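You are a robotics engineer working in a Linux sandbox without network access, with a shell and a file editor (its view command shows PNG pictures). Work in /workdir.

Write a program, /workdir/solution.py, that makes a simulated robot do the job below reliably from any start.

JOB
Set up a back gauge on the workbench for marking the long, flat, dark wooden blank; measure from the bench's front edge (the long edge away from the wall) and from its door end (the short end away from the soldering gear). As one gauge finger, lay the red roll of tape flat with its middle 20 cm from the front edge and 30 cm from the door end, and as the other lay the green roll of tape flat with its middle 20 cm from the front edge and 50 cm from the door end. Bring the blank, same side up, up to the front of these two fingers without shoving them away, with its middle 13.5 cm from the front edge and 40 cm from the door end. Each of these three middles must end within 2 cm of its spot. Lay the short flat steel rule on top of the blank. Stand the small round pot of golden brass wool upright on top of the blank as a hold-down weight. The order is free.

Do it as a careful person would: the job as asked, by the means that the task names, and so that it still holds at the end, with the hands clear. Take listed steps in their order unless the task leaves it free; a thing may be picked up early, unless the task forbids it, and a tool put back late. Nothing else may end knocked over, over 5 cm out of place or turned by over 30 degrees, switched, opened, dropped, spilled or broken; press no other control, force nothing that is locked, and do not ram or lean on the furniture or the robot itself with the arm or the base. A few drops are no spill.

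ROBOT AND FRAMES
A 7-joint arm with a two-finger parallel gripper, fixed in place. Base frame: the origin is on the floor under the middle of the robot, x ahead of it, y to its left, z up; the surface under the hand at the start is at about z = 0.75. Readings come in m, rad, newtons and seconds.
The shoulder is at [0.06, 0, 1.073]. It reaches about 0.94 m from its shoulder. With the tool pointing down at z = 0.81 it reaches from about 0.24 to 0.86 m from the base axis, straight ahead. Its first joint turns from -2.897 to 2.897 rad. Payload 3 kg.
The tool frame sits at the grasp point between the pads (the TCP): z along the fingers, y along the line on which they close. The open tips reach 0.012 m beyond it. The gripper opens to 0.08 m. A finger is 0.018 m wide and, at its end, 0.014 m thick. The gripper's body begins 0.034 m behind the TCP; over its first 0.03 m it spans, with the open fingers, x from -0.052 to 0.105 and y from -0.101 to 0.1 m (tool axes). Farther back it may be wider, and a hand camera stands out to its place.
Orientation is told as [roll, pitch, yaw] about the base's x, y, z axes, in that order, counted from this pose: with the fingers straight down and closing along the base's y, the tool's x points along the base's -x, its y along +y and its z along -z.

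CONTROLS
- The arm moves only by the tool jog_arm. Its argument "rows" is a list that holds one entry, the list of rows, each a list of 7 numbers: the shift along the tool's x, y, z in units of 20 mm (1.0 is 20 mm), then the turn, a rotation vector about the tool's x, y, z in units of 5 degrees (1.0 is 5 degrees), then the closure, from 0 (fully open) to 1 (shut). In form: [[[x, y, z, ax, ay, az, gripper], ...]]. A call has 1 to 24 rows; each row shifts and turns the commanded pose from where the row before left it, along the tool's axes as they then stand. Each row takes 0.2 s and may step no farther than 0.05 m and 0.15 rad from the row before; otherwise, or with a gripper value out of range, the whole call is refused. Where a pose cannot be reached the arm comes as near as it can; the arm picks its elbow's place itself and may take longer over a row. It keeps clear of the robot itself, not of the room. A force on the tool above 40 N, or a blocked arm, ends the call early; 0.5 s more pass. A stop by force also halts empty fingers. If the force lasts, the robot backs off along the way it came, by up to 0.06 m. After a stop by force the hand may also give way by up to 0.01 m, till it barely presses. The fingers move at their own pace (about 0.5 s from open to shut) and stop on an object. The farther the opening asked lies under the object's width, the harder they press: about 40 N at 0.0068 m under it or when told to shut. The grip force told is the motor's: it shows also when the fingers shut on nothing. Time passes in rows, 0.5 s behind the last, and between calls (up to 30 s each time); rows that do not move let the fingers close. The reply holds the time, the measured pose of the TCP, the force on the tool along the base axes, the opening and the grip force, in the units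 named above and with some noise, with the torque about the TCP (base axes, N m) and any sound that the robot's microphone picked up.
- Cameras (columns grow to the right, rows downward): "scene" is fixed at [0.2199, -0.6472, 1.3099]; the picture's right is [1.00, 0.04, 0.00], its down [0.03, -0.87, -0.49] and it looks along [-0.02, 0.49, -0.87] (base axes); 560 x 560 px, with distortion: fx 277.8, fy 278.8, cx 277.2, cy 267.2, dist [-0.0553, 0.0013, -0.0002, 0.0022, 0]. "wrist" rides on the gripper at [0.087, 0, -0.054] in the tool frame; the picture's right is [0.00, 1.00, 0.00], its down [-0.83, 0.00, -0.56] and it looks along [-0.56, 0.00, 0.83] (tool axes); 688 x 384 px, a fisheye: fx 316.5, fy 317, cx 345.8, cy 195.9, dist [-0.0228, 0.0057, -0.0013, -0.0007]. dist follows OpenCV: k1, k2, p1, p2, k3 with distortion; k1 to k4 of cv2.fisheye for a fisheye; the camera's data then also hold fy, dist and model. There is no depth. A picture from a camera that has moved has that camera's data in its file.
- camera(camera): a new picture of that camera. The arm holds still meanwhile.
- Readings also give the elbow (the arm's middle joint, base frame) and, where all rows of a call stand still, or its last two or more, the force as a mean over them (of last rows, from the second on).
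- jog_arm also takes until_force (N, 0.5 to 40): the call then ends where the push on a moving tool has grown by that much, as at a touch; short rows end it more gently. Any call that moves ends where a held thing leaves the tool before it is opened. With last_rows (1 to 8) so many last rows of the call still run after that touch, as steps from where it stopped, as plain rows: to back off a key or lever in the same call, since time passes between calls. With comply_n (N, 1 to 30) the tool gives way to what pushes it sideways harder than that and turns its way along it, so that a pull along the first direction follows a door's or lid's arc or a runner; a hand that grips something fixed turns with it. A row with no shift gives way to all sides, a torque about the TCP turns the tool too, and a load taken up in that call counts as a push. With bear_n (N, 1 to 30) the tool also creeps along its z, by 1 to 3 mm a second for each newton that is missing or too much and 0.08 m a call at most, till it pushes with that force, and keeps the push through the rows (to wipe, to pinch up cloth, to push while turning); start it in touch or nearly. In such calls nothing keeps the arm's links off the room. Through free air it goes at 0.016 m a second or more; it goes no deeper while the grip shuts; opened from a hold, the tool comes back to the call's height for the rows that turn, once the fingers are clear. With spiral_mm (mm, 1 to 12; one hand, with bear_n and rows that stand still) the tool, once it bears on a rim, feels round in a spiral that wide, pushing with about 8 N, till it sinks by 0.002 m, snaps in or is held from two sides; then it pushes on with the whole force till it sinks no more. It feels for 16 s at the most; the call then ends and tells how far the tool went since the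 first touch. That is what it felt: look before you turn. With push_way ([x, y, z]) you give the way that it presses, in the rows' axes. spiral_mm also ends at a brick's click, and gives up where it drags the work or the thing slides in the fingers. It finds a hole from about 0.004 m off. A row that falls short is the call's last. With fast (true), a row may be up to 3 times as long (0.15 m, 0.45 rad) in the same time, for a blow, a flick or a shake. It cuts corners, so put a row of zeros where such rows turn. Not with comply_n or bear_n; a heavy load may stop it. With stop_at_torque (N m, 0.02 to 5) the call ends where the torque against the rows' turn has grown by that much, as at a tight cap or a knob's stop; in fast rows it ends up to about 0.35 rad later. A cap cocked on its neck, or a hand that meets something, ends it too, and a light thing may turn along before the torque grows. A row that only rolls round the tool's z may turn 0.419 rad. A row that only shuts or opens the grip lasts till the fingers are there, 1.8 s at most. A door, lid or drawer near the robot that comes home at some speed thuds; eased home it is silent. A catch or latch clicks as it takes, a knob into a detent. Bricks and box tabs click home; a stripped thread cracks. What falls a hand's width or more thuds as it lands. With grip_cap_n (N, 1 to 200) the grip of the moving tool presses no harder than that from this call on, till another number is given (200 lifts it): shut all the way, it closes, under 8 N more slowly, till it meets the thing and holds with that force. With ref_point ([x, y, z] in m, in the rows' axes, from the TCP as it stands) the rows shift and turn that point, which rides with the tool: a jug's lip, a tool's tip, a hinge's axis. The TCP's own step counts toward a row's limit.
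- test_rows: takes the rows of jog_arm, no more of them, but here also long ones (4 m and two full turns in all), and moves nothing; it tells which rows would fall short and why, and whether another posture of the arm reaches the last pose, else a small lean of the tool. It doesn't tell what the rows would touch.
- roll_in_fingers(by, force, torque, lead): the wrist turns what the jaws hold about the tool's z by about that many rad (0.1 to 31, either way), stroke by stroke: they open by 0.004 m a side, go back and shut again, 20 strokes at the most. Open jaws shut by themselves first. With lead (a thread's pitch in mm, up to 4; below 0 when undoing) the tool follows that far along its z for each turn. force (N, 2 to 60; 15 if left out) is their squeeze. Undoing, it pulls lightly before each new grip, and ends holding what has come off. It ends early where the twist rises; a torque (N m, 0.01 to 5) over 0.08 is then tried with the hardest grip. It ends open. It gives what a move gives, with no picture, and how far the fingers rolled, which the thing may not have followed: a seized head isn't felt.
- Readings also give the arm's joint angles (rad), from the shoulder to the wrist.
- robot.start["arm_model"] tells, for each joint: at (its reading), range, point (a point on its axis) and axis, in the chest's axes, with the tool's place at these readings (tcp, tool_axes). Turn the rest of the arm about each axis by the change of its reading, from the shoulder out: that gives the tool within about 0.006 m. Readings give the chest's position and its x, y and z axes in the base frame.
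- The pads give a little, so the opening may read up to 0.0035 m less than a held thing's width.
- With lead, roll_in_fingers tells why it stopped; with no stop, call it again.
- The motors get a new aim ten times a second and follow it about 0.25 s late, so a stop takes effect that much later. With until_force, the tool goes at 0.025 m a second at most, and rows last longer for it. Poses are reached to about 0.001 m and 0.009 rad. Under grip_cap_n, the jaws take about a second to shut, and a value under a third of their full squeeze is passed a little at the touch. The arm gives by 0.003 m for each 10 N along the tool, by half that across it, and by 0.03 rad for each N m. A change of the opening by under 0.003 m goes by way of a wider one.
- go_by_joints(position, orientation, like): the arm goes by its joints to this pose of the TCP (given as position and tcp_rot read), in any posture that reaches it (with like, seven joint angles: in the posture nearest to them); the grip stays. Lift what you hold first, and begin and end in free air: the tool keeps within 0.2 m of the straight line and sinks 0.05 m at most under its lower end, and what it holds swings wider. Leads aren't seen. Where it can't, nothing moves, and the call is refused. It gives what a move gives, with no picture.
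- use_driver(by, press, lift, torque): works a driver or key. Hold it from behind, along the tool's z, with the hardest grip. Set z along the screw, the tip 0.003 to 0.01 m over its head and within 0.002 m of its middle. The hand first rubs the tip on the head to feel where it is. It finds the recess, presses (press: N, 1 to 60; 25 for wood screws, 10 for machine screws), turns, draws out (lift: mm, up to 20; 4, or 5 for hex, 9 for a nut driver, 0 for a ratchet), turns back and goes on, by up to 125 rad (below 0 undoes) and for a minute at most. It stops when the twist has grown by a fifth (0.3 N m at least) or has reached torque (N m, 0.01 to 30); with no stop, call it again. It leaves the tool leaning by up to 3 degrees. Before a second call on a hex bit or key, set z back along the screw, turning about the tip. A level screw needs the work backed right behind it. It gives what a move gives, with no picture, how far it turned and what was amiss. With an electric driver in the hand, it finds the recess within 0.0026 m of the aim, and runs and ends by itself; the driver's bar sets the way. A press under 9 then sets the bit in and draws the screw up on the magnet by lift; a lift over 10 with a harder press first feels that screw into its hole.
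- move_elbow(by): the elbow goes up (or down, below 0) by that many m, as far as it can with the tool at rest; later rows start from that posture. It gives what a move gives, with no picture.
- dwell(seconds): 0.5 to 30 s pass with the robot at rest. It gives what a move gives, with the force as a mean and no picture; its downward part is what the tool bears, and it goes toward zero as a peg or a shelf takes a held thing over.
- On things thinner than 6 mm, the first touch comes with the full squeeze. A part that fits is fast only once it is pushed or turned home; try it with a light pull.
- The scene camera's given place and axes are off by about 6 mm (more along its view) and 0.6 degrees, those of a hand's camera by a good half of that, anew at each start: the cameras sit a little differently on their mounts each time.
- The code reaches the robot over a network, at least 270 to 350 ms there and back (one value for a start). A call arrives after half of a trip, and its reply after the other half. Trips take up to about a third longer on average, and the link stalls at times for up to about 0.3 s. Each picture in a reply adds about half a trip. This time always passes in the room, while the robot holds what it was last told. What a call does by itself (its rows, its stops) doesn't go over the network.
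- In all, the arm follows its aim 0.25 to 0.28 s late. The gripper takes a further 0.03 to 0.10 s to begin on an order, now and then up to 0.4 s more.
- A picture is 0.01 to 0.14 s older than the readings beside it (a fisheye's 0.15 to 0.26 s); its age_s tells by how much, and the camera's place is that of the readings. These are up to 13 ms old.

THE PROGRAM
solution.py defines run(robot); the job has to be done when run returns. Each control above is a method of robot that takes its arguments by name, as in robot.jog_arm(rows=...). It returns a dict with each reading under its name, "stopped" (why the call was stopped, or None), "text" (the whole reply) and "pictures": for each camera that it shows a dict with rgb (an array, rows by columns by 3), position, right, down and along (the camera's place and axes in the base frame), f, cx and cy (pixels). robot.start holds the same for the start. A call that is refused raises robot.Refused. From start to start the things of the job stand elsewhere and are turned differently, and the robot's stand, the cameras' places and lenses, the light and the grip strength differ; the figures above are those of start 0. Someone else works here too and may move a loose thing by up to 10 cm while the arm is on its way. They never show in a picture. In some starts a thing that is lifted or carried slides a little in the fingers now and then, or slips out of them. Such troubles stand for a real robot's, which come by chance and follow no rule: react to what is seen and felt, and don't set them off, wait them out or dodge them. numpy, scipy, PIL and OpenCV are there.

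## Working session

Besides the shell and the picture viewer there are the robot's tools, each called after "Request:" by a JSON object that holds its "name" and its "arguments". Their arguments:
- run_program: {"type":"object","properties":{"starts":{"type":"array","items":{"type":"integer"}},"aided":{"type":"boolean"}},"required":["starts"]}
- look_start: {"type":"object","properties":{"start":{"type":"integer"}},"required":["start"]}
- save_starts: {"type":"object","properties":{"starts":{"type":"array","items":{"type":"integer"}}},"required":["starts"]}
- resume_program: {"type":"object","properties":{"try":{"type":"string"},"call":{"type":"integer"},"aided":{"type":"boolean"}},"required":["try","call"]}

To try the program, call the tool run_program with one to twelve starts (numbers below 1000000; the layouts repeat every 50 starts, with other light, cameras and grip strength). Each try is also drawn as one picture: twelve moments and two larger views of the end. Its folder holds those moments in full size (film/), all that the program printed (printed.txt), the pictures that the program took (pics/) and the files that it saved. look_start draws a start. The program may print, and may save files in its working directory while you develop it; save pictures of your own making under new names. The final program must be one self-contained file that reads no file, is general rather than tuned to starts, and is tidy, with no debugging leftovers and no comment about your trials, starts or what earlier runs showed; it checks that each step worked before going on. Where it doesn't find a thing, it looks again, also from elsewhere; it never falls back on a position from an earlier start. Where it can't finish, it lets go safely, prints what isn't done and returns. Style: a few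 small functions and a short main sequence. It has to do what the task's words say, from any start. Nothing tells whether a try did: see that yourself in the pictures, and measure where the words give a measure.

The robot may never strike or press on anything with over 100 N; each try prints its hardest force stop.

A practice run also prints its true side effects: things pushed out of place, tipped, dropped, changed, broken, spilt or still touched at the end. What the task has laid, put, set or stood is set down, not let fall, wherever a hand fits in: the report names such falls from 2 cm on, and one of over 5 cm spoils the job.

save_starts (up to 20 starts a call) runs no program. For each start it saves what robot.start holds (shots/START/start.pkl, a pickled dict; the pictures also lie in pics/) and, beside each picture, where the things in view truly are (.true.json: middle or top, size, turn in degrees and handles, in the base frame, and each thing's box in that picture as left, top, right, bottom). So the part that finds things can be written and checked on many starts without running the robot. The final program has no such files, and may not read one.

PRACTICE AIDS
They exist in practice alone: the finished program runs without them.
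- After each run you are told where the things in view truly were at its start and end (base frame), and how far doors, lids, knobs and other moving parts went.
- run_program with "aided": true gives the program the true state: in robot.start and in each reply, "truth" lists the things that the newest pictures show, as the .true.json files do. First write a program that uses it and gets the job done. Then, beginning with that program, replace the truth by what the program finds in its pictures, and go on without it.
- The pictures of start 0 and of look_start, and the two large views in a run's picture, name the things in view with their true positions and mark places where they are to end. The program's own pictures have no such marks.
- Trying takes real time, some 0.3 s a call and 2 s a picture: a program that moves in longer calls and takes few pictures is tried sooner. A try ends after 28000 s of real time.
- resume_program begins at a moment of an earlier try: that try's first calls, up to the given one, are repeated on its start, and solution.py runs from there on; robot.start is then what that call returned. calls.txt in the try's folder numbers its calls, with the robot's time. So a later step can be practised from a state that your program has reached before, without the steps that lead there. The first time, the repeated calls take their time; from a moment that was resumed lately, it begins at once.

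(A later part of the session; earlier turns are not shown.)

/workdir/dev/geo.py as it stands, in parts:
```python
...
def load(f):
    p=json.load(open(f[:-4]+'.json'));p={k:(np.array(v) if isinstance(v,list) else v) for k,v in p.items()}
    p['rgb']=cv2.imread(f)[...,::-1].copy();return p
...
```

```bash
cd /workdir; cat > dev/p_arm.py <<'E'
"""Set up a back gauge on the workbench: two rolls of tape, the blank, a rule and a pot on top."""
from collections import namedtuple

import cv2
import numpy as np
from scipy.optimize import least_squares, minimize
from scipy.spatial.transform import Rotation

BENCH_Z = 0.75
SHOULDER = np.array([0.06, 0.0])
TOOL_DOWN = Rotation.from_euler("y", np.pi)
OPEN = 0.08
TIP = 0.012  # the finger tips reach this far beyond the TCP

# size: length, width and height; hold: the width between the pads; grip_height: the TCP over the
# thing's underside; lift: how high it is carried; spot: from the door end and from the front edge,
# or for a load, along the blank from its middle.
Thing = namedtuple("Thing", "name size hold grip_height lift spot")
RED = Thing("red tape", (0.062, 0.062, 0.019), 0.062, 0.016, 0.033, (0.30, 0.20))
GREEN = Thing("green tape", (0.062, 0.062, 0.019), 0.062, 0.016, 0.033, (0.50, 0.20))
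BLANK = Thing("blank", (0.303, 0.055, 0.030), 0.040, 0.015, 0.015, (0.40, 0.135))
POT = Thing("pot", (0.056, 0.056, 0.026), 0.056, 0.020, 0.037, (-0.035, 0.0))
RULE = Thing("rule", (0.100, 0.018, 0.001), 0.018, 0.013, 0.037, (0.070, 0.0))
THINGS = (RED, GREEN, BLANK, POT, RULE)
LOADS = (POT, RULE)
BAR_TOP = 0.025  # the blank is a flat bar with a wider, slightly higher head at one end


class Trouble(Exception):
    """The job cannot go on."""


def unit(angle):
    return np.array([np.cos(angle), np.sin(angle)])


def wrap(angle, period=2 * np.pi):
    return (angle + period / 2) % period - period / 2


class Pose(namedtuple("Pose", "xy angle level", defaults=(0.0, 0.0))):
    """A place and direction in the base frame; level is the height of an underside over the bench."""

    def at(self, along, across=0.0):
        return (self.xy + np.multiply.outer(along, unit(self.angle))
                + np.multiply.outer(across, unit(self.angle + np.pi / 2)))

    def local(self, xy):
        return (xy - self.xy) @ np.array([unit(self.angle), unit(self.angle + np.pi / 2)]).T


# ---------------------------------------------------------------- the arm

def bearing(xy):
    return np.arctan2(xy[1] - SHOULDER[1], xy[0] - SHOULDER[0])


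def wrist_turn(heading, xy):
    """The turn of the wrist for this heading, counted from pointing away from the shoulder."""
    return wrap(heading - bearing(xy) - np.pi / 4) + np.pi / 4


def can_turn(heading, xy):
    return np.radians(-114) < wrist_turn(heading, xy) < np.radians(200)


class Arm:
    """Moves the hand by place, height over the bench, heading (the way that its camera looks)
    and lean (the finger tips ahead of the wrist)."""

    def __init__(self, robot):
        self.robot, self.state, self.closure = robot, robot.start, 0.0
        self.aim, self.turn = self.measured()

    def measured(self):
        return np.array(self.state["position"], float), Rotation.from_euler("xyz", self.state["tcp_rot"])

    xy = property(lambda self: self.measured()[0][:2])
    height = property(lambda self: self.state["position"][2] - BENCH_Z)
    heading = property(lambda self: self.state["tcp_rot"][2])
    gap = property(lambda self: self.state["finger_gap"])

    def move(self, xy=None, height=None, heading=None, lean=None, step=0.045, **options):
        """Goes in a straight line; what is left out stays. Tells whether it got to the end."""
        yaw, pitch, _ = self.turn.as_euler("ZYX")
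        xy = self.aim[:2] if xy is None else xy
        heading = yaw if heading is None else heading
        start = np.array([*self.aim, bearing(self.aim) + wrist_turn(yaw, self.aim), pitch])
        end = np.array([*xy, self.aim[2] if height is None else BENCH_Z + height,
                        bearing(xy) + wrist_turn(heading, xy), pitch if lean is None else -lean])
        shift, turn = np.linalg.norm((end - start)[:3]), np.linalg.norm((end - start)[3:])
        count = int(np.ceil(max(shift / step, turn / min(0.13, 8 * step), 1)))
        poses = np.linspace(start, end, count + 1)[1:]
        return all(self.jog(poses[first:first + 24], options) for first in range(0, count, 24))

    def jog(self, poses, options):
        rows = []
        for pose in poses:
            turn, to_tool = Rotation.from_euler("ZY", pose[3:]), (self.turn * TOOL_DOWN).inv()
            rows.append([*to_tool.apply(pose[:3] - self.aim) / 0.02,
                         *(to_tool * turn * TOOL_DOWN).as_rotvec() / np.radians(5), self.closure])
            self.aim, self.turn = pose[:3], turn
        self.state = self.robot.jog_arm(rows=[np.array(rows).tolist()], **options)
        self.follow(1.0 if self.state["stopped"] else 0.25)
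        return not self.state["stopped"]

    def follow(self, share):
        """Rows count from the commanded pose, which a stop sets back to where the tool is."""
        point, turn = self.measured()
        self.aim = self.aim + share * (point - self.aim)
        self.turn = Rotation.from_rotvec(share * (turn * self.turn.inv()).as_rotvec()) * self.turn

    def feel_down(self, height, force=3.0, step=0.002):
        """Sinks slowly toward this height, and tells whether it met something."""
        return not self.move(height=height, step=step, until_force=force)

    def jaws(self, gap, force=200):
        self.closure = 1 - gap / OPEN
        for _ in range(3):
            self.state = self.robot.jog_arm(rows=[[[0] * 6 + [self.closure]]], grip_cap_n=force)
            if not self.state["stopped"]:
                break
            self.follow(1.0)

    def holds(self, thing):
        return abs(self.gap - thing.hold + 0.001) < 0.004 and self.state["finger_force"] > 3
E
cat > dev/p_job0.py <<'E'


# ---------------------------------------------------------------- the job (aided skeleton)
import json
NAMES={RED:'insulating tape',GREEN:'insulating tape',BLANK:'dark timber offcut',POT:'brass wool tip cleaner',RULE:'steel rule'}
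class Job:
    def __init__(self, robot):
        self.robot, self.arm, self.seen, self.log = robot, Arm(robot), {}, []
        T=robot.start['truth'];b=[t for t in T if t['name']=='workbench front'][0]
        p=Pose(np.array(b['top'][:2]),np.radians(b['yaw']));self.bench=Pose(p.at(-0.52,-0.13),p.angle)
        tapes=sorted([t for t in T if t['name']=='insulating tape'],key=lambda t:-self.bench.local(np.array(t['centre'][:2]))[0])
        self.seen={RED:Pose(np.array(tapes[0]['centre'][:2])),GREEN:Pose(np.array(tapes[1]['centre'][:2]))}
        self.note(T,'start')
    def note(self,T,tag):
        self.log.append(dict(tag=tag,truth=T,t=self.arm.state['time']));json.dump(self.log,open('truth.json','w'))
        tapes=[t for t in T if t['name']=='insulating tape']
        for th in THINGS:
            c=[t for t in T if t['name']==NAMES[th]]
            if th in(RED,GREEN):
                other=self.seen[GREEN if th is RED else RED].xy
                c=[t for t in c if np.linalg.norm(t['centre'][:2]-other)>0.02]
            if not c: continue
            t=min(c,key=lambda t:np.linalg.norm(t['centre'][:2]-self.seen[th].xy) if th in self.seen else 0)
            p=Pose(np.array(t['centre'][:2]),np.radians(t['yaw']),t['foot_top_z'][0]-BENCH_Z)
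            if th in self.seen and np.linalg.norm(p.xy-self.seen[th].xy)>0.008:
                print('  MOVED',th.name,self.bench.local(self.seen[th].xy).round(3),'->',self.bench.local(p.xy).round(3),round(p.level,3),'tilt',t['tilt'],'at',tag,self.arm.state['time'])
            self.seen[th]=p
    def look(self,tag):
        r=self.robot.camera(camera='wrist');self.note(r['truth'],tag)
    def view(self,u,v,h,hd,tag,lean=0.):
        self.arm.move(self.bench.at(u,v),h,self.bench.angle+np.radians(hd),lean);self.look(tag)
    def survey(self):
        a=self.arm;xy=a.xy
        for d in(-90,90):
            a.move(xy,0.26,bearing(xy)+np.radians(d));self.look('first')
        foot=self.bench.local(np.zeros(2))[0]
        self.view(foot+0.1,0.12,0.25,180,'end')
        if foot>0.4: self.view(foot-0.2,0.12,0.25,180,'end')
        self.view(0.2,0.12,0.2,180,'corner')
        self.view(0.5,0.2,0.2,180,'cal');self.view(0.5,0.2,0.1,135,'cal');self.view(0.5,0.2,0.26,90,'cal');self.view(0.55,0.2,0.18,0,'cal')
        self.view(0.8,0.13,0.25,90,'wide')
    def goal(self,th):
        if th in LOADS:
            b=self.seen[BLANK];return Pose(b.at(*th.spot),b.angle,BAR_TOP)
        return Pose(self.bench.at(*th.spot),self.bench.angle)
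    def grasp(self,th,p):
        lean=0.12 if th in LOADS else float(np.clip((np.linalg.norm(p.xy-SHOULDER)-0.765)/0.2,0,0.27))
        if th is BLANK: return p.at(-0.015),p.angle+np.pi,0.
        h=self.bench.angle+(wrap(p.angle-self.bench.angle,np.pi) if th is RULE else 0)
        if th in(RED,GREEN): h=bearing(p.xy) if lean else h+np.pi
        if not can_turn(h,p.xy): h+=np.pi
        return p.xy,h,lean
    def transfer(self,th):
        a=self.arm
        if th is BLANK:
            a.move(self.seen[th].xy,0.17,self.seen[th].angle+np.pi/2,0.);self.look('hover blank')
        for h in(0.12,0.06,0.06):
            p=self.seen[th];xy,hd,lean=self.grasp(th,p)
            if h<0.1 and np.linalg.norm(a.xy-xy)<0.004 and a.height<0.08+p.level: break
            if th is RULE and abs(wrap(p.angle-self.bench.angle,np.pi))>0.6 and self.bench.local(p.xy)[1]>0.22: hd=self.bench.angle
            a.move(xy,h+p.level,hd,lean);self.look('hover '+th.name)
        p=self.seen[th];xy,hd,lean=self.grasp(th,p);g=self.goal(th)
        if th is RULE and abs(wrap(p.angle-self.bench.angle,np.pi))>0.6 and self.bench.local(p.xy)[1]>0.22:
            a.jaws(0.02);a.move(p.xy,0.02,self.bench.angle,0.);a.feel_down(0.008,step=0.001);a.move(height=a.height-0.002)
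            a.move(self.bench.at(0.43,0.32),step=0.004);a.move(height=0.08,step=0.02);a.jaws(OPEN);self.seen[th]=Pose(a.xy,p.angle);self.look('dragged')
            p=self.seen[th];xy,hd,lean=self.grasp(th,p);a.move(xy,0.06,hd,lean);self.look('hover rule');p=self.seen[th];xy,hd,lean=self.grasp(th,p)
        if th is RULE:
            a.jaws(0.036);a.move(xy,p.level+0.045,hd,lean);a.feel_down(p.level+0.008);z=a.height
            a.move(height=a.height-0.001);a.jaws(0.014,7);a.jaws(0.013,25)
        else:
            if th is BLANK: a.jaws(0.07)
            a.move(xy,p.level+0.05,hd,lean);hit=a.feel_down(p.level+th.grip_height,4,0.004)
            if hit: print('  BLOCKED',th.name,a.height)
            a.jaws(0)
        z=a.height-p.level
        print(th.name,'grip',self.bench.local(a.xy).round(3),round(z,4),a.gap,a.state['finger_force'],'lean',round(lean,2))
        def lost(tag):
            if a.holds(th): return False
            print('  LOST',th.name,tag,a.state['time'],self.bench.local(a.xy).round(3),round(a.height,3),a.gap);a.move(height=a.height+0.01);a.jaws(OPEN);a.move(height=0.12);self.seen[th]=Pose(a.xy,p.angle);self.look('lost');return True
        if lost('close'): return
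        off=a.xy-p.xy if th is BLANK else 0
        if th in LOADS:
            d=g.xy-a.xy;a.move(a.xy+0.05*d/np.linalg.norm(d),a.height+0.001,step=0.008)
        a.move(height=z+th.lift,step=0.012)
        if lost('lift'): return
        hd=self.bench.angle+np.pi/2 if th in(RED,GREEN) else g.angle+np.pi+wrap(a.heading-p.angle,np.pi)*(th is not POT)
        tgt=g.at(-0.015) if th is BLANK else g.xy
        a.move(tgt-(0.025*unit(g.angle+np.pi/2) if th is BLANK else 0),heading=hd,step=0.03)
        if lost('carry'): return
        if th is BLANK:
            a.move(height=z+0.004,step=0.01);a.move(tgt,step=0.005)
        else: a.move(tgt,z+g.level+0.01,step=0.015)
        if lost('near'): return
        self.seen[th]=Pose(g.xy,g.angle);self.look('held '+th.name)
        hit=a.feel_down(z+g.level-0.005,3 if th is not BLANK else 5);print('  down',hit,round(a.height-z-g.level,4))
        if lost('down'): return
        if th is RULE: a.move(height=a.height+0.001)
        a.jaws(min(OPEN,th.hold+0.02));a.move(height=g.level+0.07,step=0.02);a.closure=0.
        self.seen[th]=Pose(g.xy,g.angle)
        if th is BLANK: a.move(g.xy,0.17,g.angle+np.pi/2,0.)
        else: a.move(height=0.12+g.level,lean=0.)
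        self.look('check '+th.name)
def run(robot):
    j=Job(robot);j.survey()
    for th in THINGS:
        for k in range(4):
            j.transfer(th);e=np.linalg.norm(j.seen[th].xy-j.goal(th).xy)
            print('  result',th.name,j.goal(th).local(j.seen[th].xy).round(4),round(j.seen[th].level,3))
            if e<0.01: break
    j.view(0.4,0.16,0.2,90,'final');j.view(0.42,0.135,0.18,180,'final')
E
cat dev/p_arm.py dev/p_job0.py > solution.py; python3 -c "import solution"
```

```text
(no output)
```

Request:
{"name": "run_program", "arguments": {"starts": [0,8], "aided": true}}

```text
start 0: the program ran to its end; ended at 227 s after 148 calls; force stops 0; side effects: none; picture: runs/012_start0/film.png
truly, at the start (base frame, m): insulating tape middle [0.27, -0.62, 0.759], turned -180.0 degrees; workbench front top [0.23, -0.42, 0.75], turned -180.0 degrees; insulating tape middle [0.351, -0.607, 0.759], turned -174.0 degrees; dark timber offcut middle [0.069, -0.385, 0.765], turned -180.0 degrees; steel rule middle [0.18, -0.64, 0.751], turned 180.0 degrees; brass wool tip cleaner middle [0.159, -0.669, 0.764], turned -101.0 degrees; desoldering pump middle [0.475, -0.723, 0.759], turned -125.0 degrees; pump release button middle [0.464, -0.739, 0.771], slid to -0.0 (shut 0.0, open 0.002); pump plunger middle [0.451, -0.758, 0.763], slid to 0.034 (shut 0.0, open 0.036)
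truly, at the end (base frame, m): insulating tape middle [0.453, -0.49, 0.759], turned 90.0 degrees; workbench front top [0.23, -0.42, 0.75], turned -180.0 degrees; insulating tape middle [0.434, -0.548, 0.759], turned -170.0 degrees; dark timber offcut middle [0.351, -0.426, 0.765], turned -180.0 degrees; steel rule middle [0.282, -0.427, 0.776], turned 0.0 degrees; brass wool tip cleaner middle [0.387, -0.426, 0.788], turned 79.0 degrees; desoldering pump middle [0.475, -0.723, 0.759], turned -125.0 degrees; pump release button middle [0.464, -0.739, 0.771], slid to -0.0 (shut 0.0, open 0.002); tweezers leg middle [0.31, -0.764, 0.755], turned to -0.0 degrees (shut 0.0, open 4.0); steel tweezers middle [0.308, -0.753, 0.751], turned 97.0 degrees; pump plunger middle [0.451, -0.758, 0.763], slid to 0.034 (shut 0.0, open 0.036); blown fuse middle [0.37, -0.788, 0.756], turned -104.0 degrees; player front panel middle [0.072, -0.722, 0.789], turned -95.0 degrees; black lead plug middle [0.158, -0.784, 0.789], turned 157.0 degrees; red lead plug middle [0.142, -0.777, 0.789], turned 157.0 degrees; red test probe middle [0.254, -0.796, 0.755], turned 115.0 degrees
truly, parts that move: pump release button slides from 0 (shut) to 2 (open) mm: -0 at the start, -0 to -0 on the way, -0 at the end; pump plunger slides from 0 (shut) to 36 (open) mm: 34 at the start, 34 to 34 on the way, 34 at the end; tweezers leg turns from 0 (shut) to 4 (open) degrees: -0 at the start, -0 to -0 on the way, -0 at the end; narrow ribbon cable turns from -12 (shut) to 80 (open) degrees: 2 at the start, 2 to 2 on the way, 2 at the end; meter dial turns from 0 (shut) to 180 (open) degrees: 90 at the start, 90 to 90 on the way, 90 at the end
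red tape grip [0.48  0.331] 0.0147 0.0612 40.7 lean 0.0
  down True 0.0002
  result red tape [-0.001  0.   ] 0.0
  MOVED green tape [0.399 0.317] -> [0.315 0.275] 0.0 tilt 0 at hover green tape 69.4
  BLOCKED green tape 0.031100000000000017
green tape grip [0.315 0.275] 0.0313 0.0 31.2 lean 0.0
  LOST green tape close 76.9 [0.315 0.275] 0.031 0.0
  MOVED green tape [0.316 0.276] -> [0.315 0.266] 0.0 tilt 0 at lost 80.6
  result green tape [-0.185  0.066] 0.0
  BLOCKED green tape 0.031200000000000006
green tape grip [0.314 0.267] 0.0312 0.0 21.5 lean 0.0
  LOST green tape close 88.9 [0.314 0.267] 0.031 0.0
  MOVED red tape [0.299 0.207] -> [0.298 0.196] 0.0 tilt 0 at lost 92.5
  MOVED green tape [0.314 0.267] -> [0.316 0.256] 0.0 tilt 0 at lost 92.5
  result green tape [-0.184  0.056] 0.0
  BLOCKED green tape 0.031200000000000006
green tape grip [0.316 0.255] 0.0313 0.0002 30.7 lean 0.0
  LOST green tape close 100.7 [0.316 0.255] 0.031 0.0002
  result green tape [-0.184  0.061] 0.0
  BLOCKED green tape 0.031299999999999994
green tape grip [0.317 0.261] 0.0315 0.0001 31.1 lean 0.0
  LOST green tape close 112.8 [0.317 0.261] 0.031 0.0001
  result green tape [-0.184  0.058] 0.0
blank grip [0.667 0.095] 0.0153 0.0398 39.6 lean 0.0
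  down True 0.0002
  result blank [-0.001  0.001] 0.0
pot grip [0.59  0.378] 0.0199 0.055 39.9 lean 0.12
  MOVED rule [0.57 0.35] -> [0.541 0.316] 0.0 tilt 0 at held pot 171.0
  down True -0.0002
  result pot [-0.001  0.   ] 0.025
rule grip [0.541 0.316] 0.0132 0.0172 21.8 lean 0.12
  down True 0.0002
  result rule [-0.001  0.001] 0.025

start 8: the program ran to its end; ended at 247 s after 149 calls; force stops 1, the hardest at 40 N; side effects: none; picture: runs/012_start8/film.png
truly, at the start (base frame, m): insulating tape middle [0.3, 0.623, 0.759], turned -88.0 degrees; workbench front top [0.205, 0.46, 0.75], turned -45.0 degrees; insulating tape middle [0.247, 0.7, 0.759], turned -45.0 degrees; dark timber offcut middle [0.248, 0.383, 0.765], turned -45.0 degrees; steel rule middle [0.361, 0.533, 0.751], turned 45.0 degrees; brass wool tip cleaner middle [0.408, 0.563, 0.764], turned 51.0 degrees; soldering iron middle [0.723, 0.292, 0.789], turned 45.0 degrees; solder reel middle [0.752, 0.218, 0.761], turned 45.0 degrees; iron stand middle [0.731, 0.3, 0.779], turned -45.0 degrees; player top cover middle [0.606, 0.507, 0.765], turned -50.0 degrees; cleaning dish middle [0.73, 0.402, 0.76], turned -45.0 degrees; large cross screwdriver middle [0.529, 0.495, 0.795], turned -133.0 degrees; iron cord middle [0.822, 0.155, 0.755]; player front panel middle [0.53, 0.562, 0.789], turned 40.0 degrees; white vape middle [0.662, 0.518, 0.791], turned -31.0 degrees
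truly, at the end (base frame, m): insulating tape middle [0.099, 0.666, 0.759], turned -177.0 degrees; workbench front top [0.205, 0.46, 0.75], turned -45.0 degrees; insulating tape middle [0.242, 0.525, 0.759], turned -135.0 degrees; dark timber offcut middle [0.124, 0.548, 0.765], turned -45.0 degrees; steel rule middle [0.173, 0.498, 0.776], turned -45.0 degrees; brass wool tip cleaner middle [0.098, 0.574, 0.788], turned -126.0 degrees; desoldering pump middle [0.246, 0.848, 0.759], turned 10.0 degrees; pump release button middle [0.264, 0.851, 0.771], slid to -0.0 (shut 0.0, open 0.002); tweezers leg middle [0.392, 0.76, 0.755], turned to -0.0 degrees (shut 0.0, open 4.0); steel tweezers middle [0.385, 0.751, 0.751], turned -128.0 degrees; pump plunger middle [0.287, 0.855, 0.763], slid to 0.034 (shut 0.0, open 0.036); blown fuse middle [0.366, 0.819, 0.756], turned 31.0 degrees; player front panel middle [0.53, 0.562, 0.789], turned 40.0 degrees; black lead plug middle [0.513, 0.666, 0.789], turned -68.0 degrees; red lead plug middle [0.519, 0.65, 0.789], turned -68.0 degrees; red test probe middle [0.453, 0.743, 0.755], turned -110.0 degrees
truly, parts that move: tweezers leg turns from 0 (shut) to 4 (open) degrees: -0 at the start, -0 to -0 on the way, -0 at the end; pump release button slides from 0 (shut) to 2 (open) mm: -0 at the start, -0 to -0 on the way, -0 at the end; pump plunger slides from 0 (shut) to 36 (open) mm: 34 at the start, 34 to 34 on the way, 34 at the end; narrow ribbon cable turns from -12 (shut) to 80 (open) degrees: 2 at the start, 2 to 2 on the way, 2 at the end; meter dial turns from 0 (shut) to 180 (open) degrees: 90 at the start, 90 to 90 on the way, 90 at the end
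red tape grip [0.473 0.313] 0.0152 0.0599 27.6 lean 0.0
  down True 0.0002
  result red tape [-0.0006  0.0007] 0.0
green tape grip [0.38 0.33] 0.0148 0.0613 28.0 lean 0.0
  down True -0.0001
  result green tape [0.0002 0.0021] 0.0
blank grip [0.59  0.106] 0.0155 0.0398 27.8 lean 0.0
  MOVED blank [0.4   0.135] -> [0.434 0.111] 0.0 tilt 0 at held blank 107.2
  down True 0.0159
  MOVED blank [0.4   0.135] -> [0.434 0.111] 0.0 tilt 0 at check blank 114.8
  result blank [ 0.0344 -0.0241] 0.0
blank grip [0.419 0.11 ] 0.0159 0.0399 27.9 lean 0.0
  down True 0.0001
  result blank [ 0.0005 -0.0001] 0.0
pot grip [0.59  0.347] 0.0198 0.0551 27.9 lean 0.12
  MOVED rule [0.579 0.292] -> [0.557 0.271] 0.0 tilt 0 at held pot 166.1
  down True 0.0035
  result pot [-0.0018 -0.    ] 0.025
rule grip [0.438 0.316] 0.013 0.0171 15.5 lean 0.12
  down True 0.0
  result rule [ 0.     -0.0007] 0.025
```

```bash
cd /workdir; awk '$2>88 && $2<116' runs/012_start8/calls.txt | tr '\n' ';'; python3 - <<'E'
import json,glob,cv2,numpy as np
L=json.load(open('runs/012_start8/truth.json'));F=sorted(glob.glob('runs/012_start8/pics/*wrist.png'));print(len(L),len(F))
k=[i for i,l in enumerate(L) if l['tag']=='held blank']
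ims=[]
for i in k:
    print(L[i]['t'],[t for t in L[i]['truth'] if 'dark' in t['name']],json.load(open(F[i][:-4]+'.json'))['position'])
    ims.append((255*(cv2.imread(F[i])/255.)**.7).astype('u1'))
cv2.imwrite('dev/m.png',np.hstack(ims))
E
```

```text
56 91.8 s jog_arm;57 92.1 s camera;58 93.5 s jog_arm;59 93.8 s camera;60 95.2 s jog_arm;61 96.2 s jog_arm;62 98.8 s jog_arm;63 100.6 s jog_arm;64 102.0 s jog_arm;65 104.8 s jog_arm;66 106.0 s jog_arm;67 107.2 s jog_arm;68 107.5 s camera;69 109.0 s jog_arm;70 110.2 s jog_arm;71 111.4 s jog_arm;72 114.8 s jog_arm;73 115.1 s camera;41 41
107.2 [{'name': 'dark timber offcut', 'centre': [0.131, 0.507, 0.765], 'size': [0.303, 0.055, 0.03], 'yaw': -45.0, 'tilt': 0, 'foot_top_z': [0.75, 0.78]}] [0.1575, 0.4808, 0.8335]
134.9 [{'name': 'dark timber offcut', 'centre': [0.124, 0.548, 0.77], 'size': [0.303, 0.055, 0.03], 'yaw': -45.0, 'tilt': 0, 'foot_top_z': [0.754, 0.785]}] [0.175, 0.4976, 0.8227]
```

View /workdir/dev/m.png

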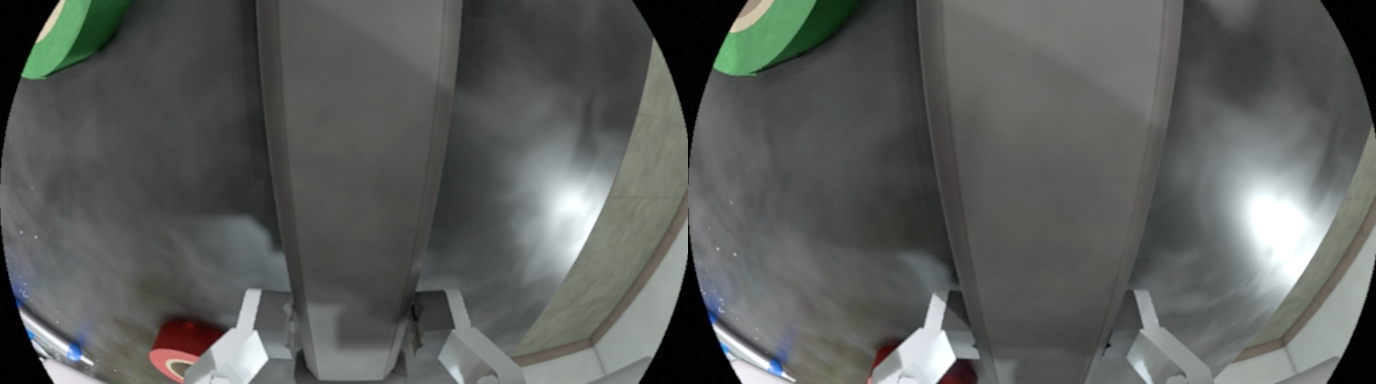

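```bash
cd /workdir; python3 - <<'E'
s=open('dev/p_job0.py').read()
s=s.replace("        if not can_turn(h,p.xy): h+=np.pi\n","""        if th in(RED,GREEN,POT):
            def cost(d):
                f=Pose(p.xy,h+d).at(0,np.array([-.052,.052]))
                room=min(np.linalg.norm(f-q.xy,axis=1).min() for t,q in self.seen.items() if t is not th and t in(RED,GREEN,POT))
                return abs(d)+100*max(0,0.055-room)
            h+=min(np.radians(np.arange(-90,91,15)),key=cost)
        if not can_turn(h,p.xy): h+=np.pi
""")
s=s.replace("if hit: print('  BLOCKED',th.name,a.height)","if hit: print('  BLOCKED',th.name,a.height);a.move(height=0.12);return")
s=s.replace("a.move(height=z+0.004,step=0.01);a.move(tgt,step=0.005)","a.move(tgt,z+0.005,step=0.005,until_force=6)")
s=s.replace("else: a.move(tgt,z+g.level+0.01,step=0.015)","else: a.move(tgt,z+g.level+0.01,step=0.005,until_force=4)")
s=s.replace("print(th.name,'grip'","0 and print(th.name,'grip'").replace(";print('  down',hit,round(a.height-z-g.level,4))",";(not hit or abs(a.height-z-g.level)>0.002) and print('  down',th.name,hit,round(a.height-z-g.level,4))")
s=s.replace("            print('  result'","            e>0.003 and print('  result'")
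open('dev/p_job0.py','w').write(s)
E
cat dev/p_arm.py dev/p_job0.py > solution.py; python3 -c "import solution"
```

```text
(no output)
```

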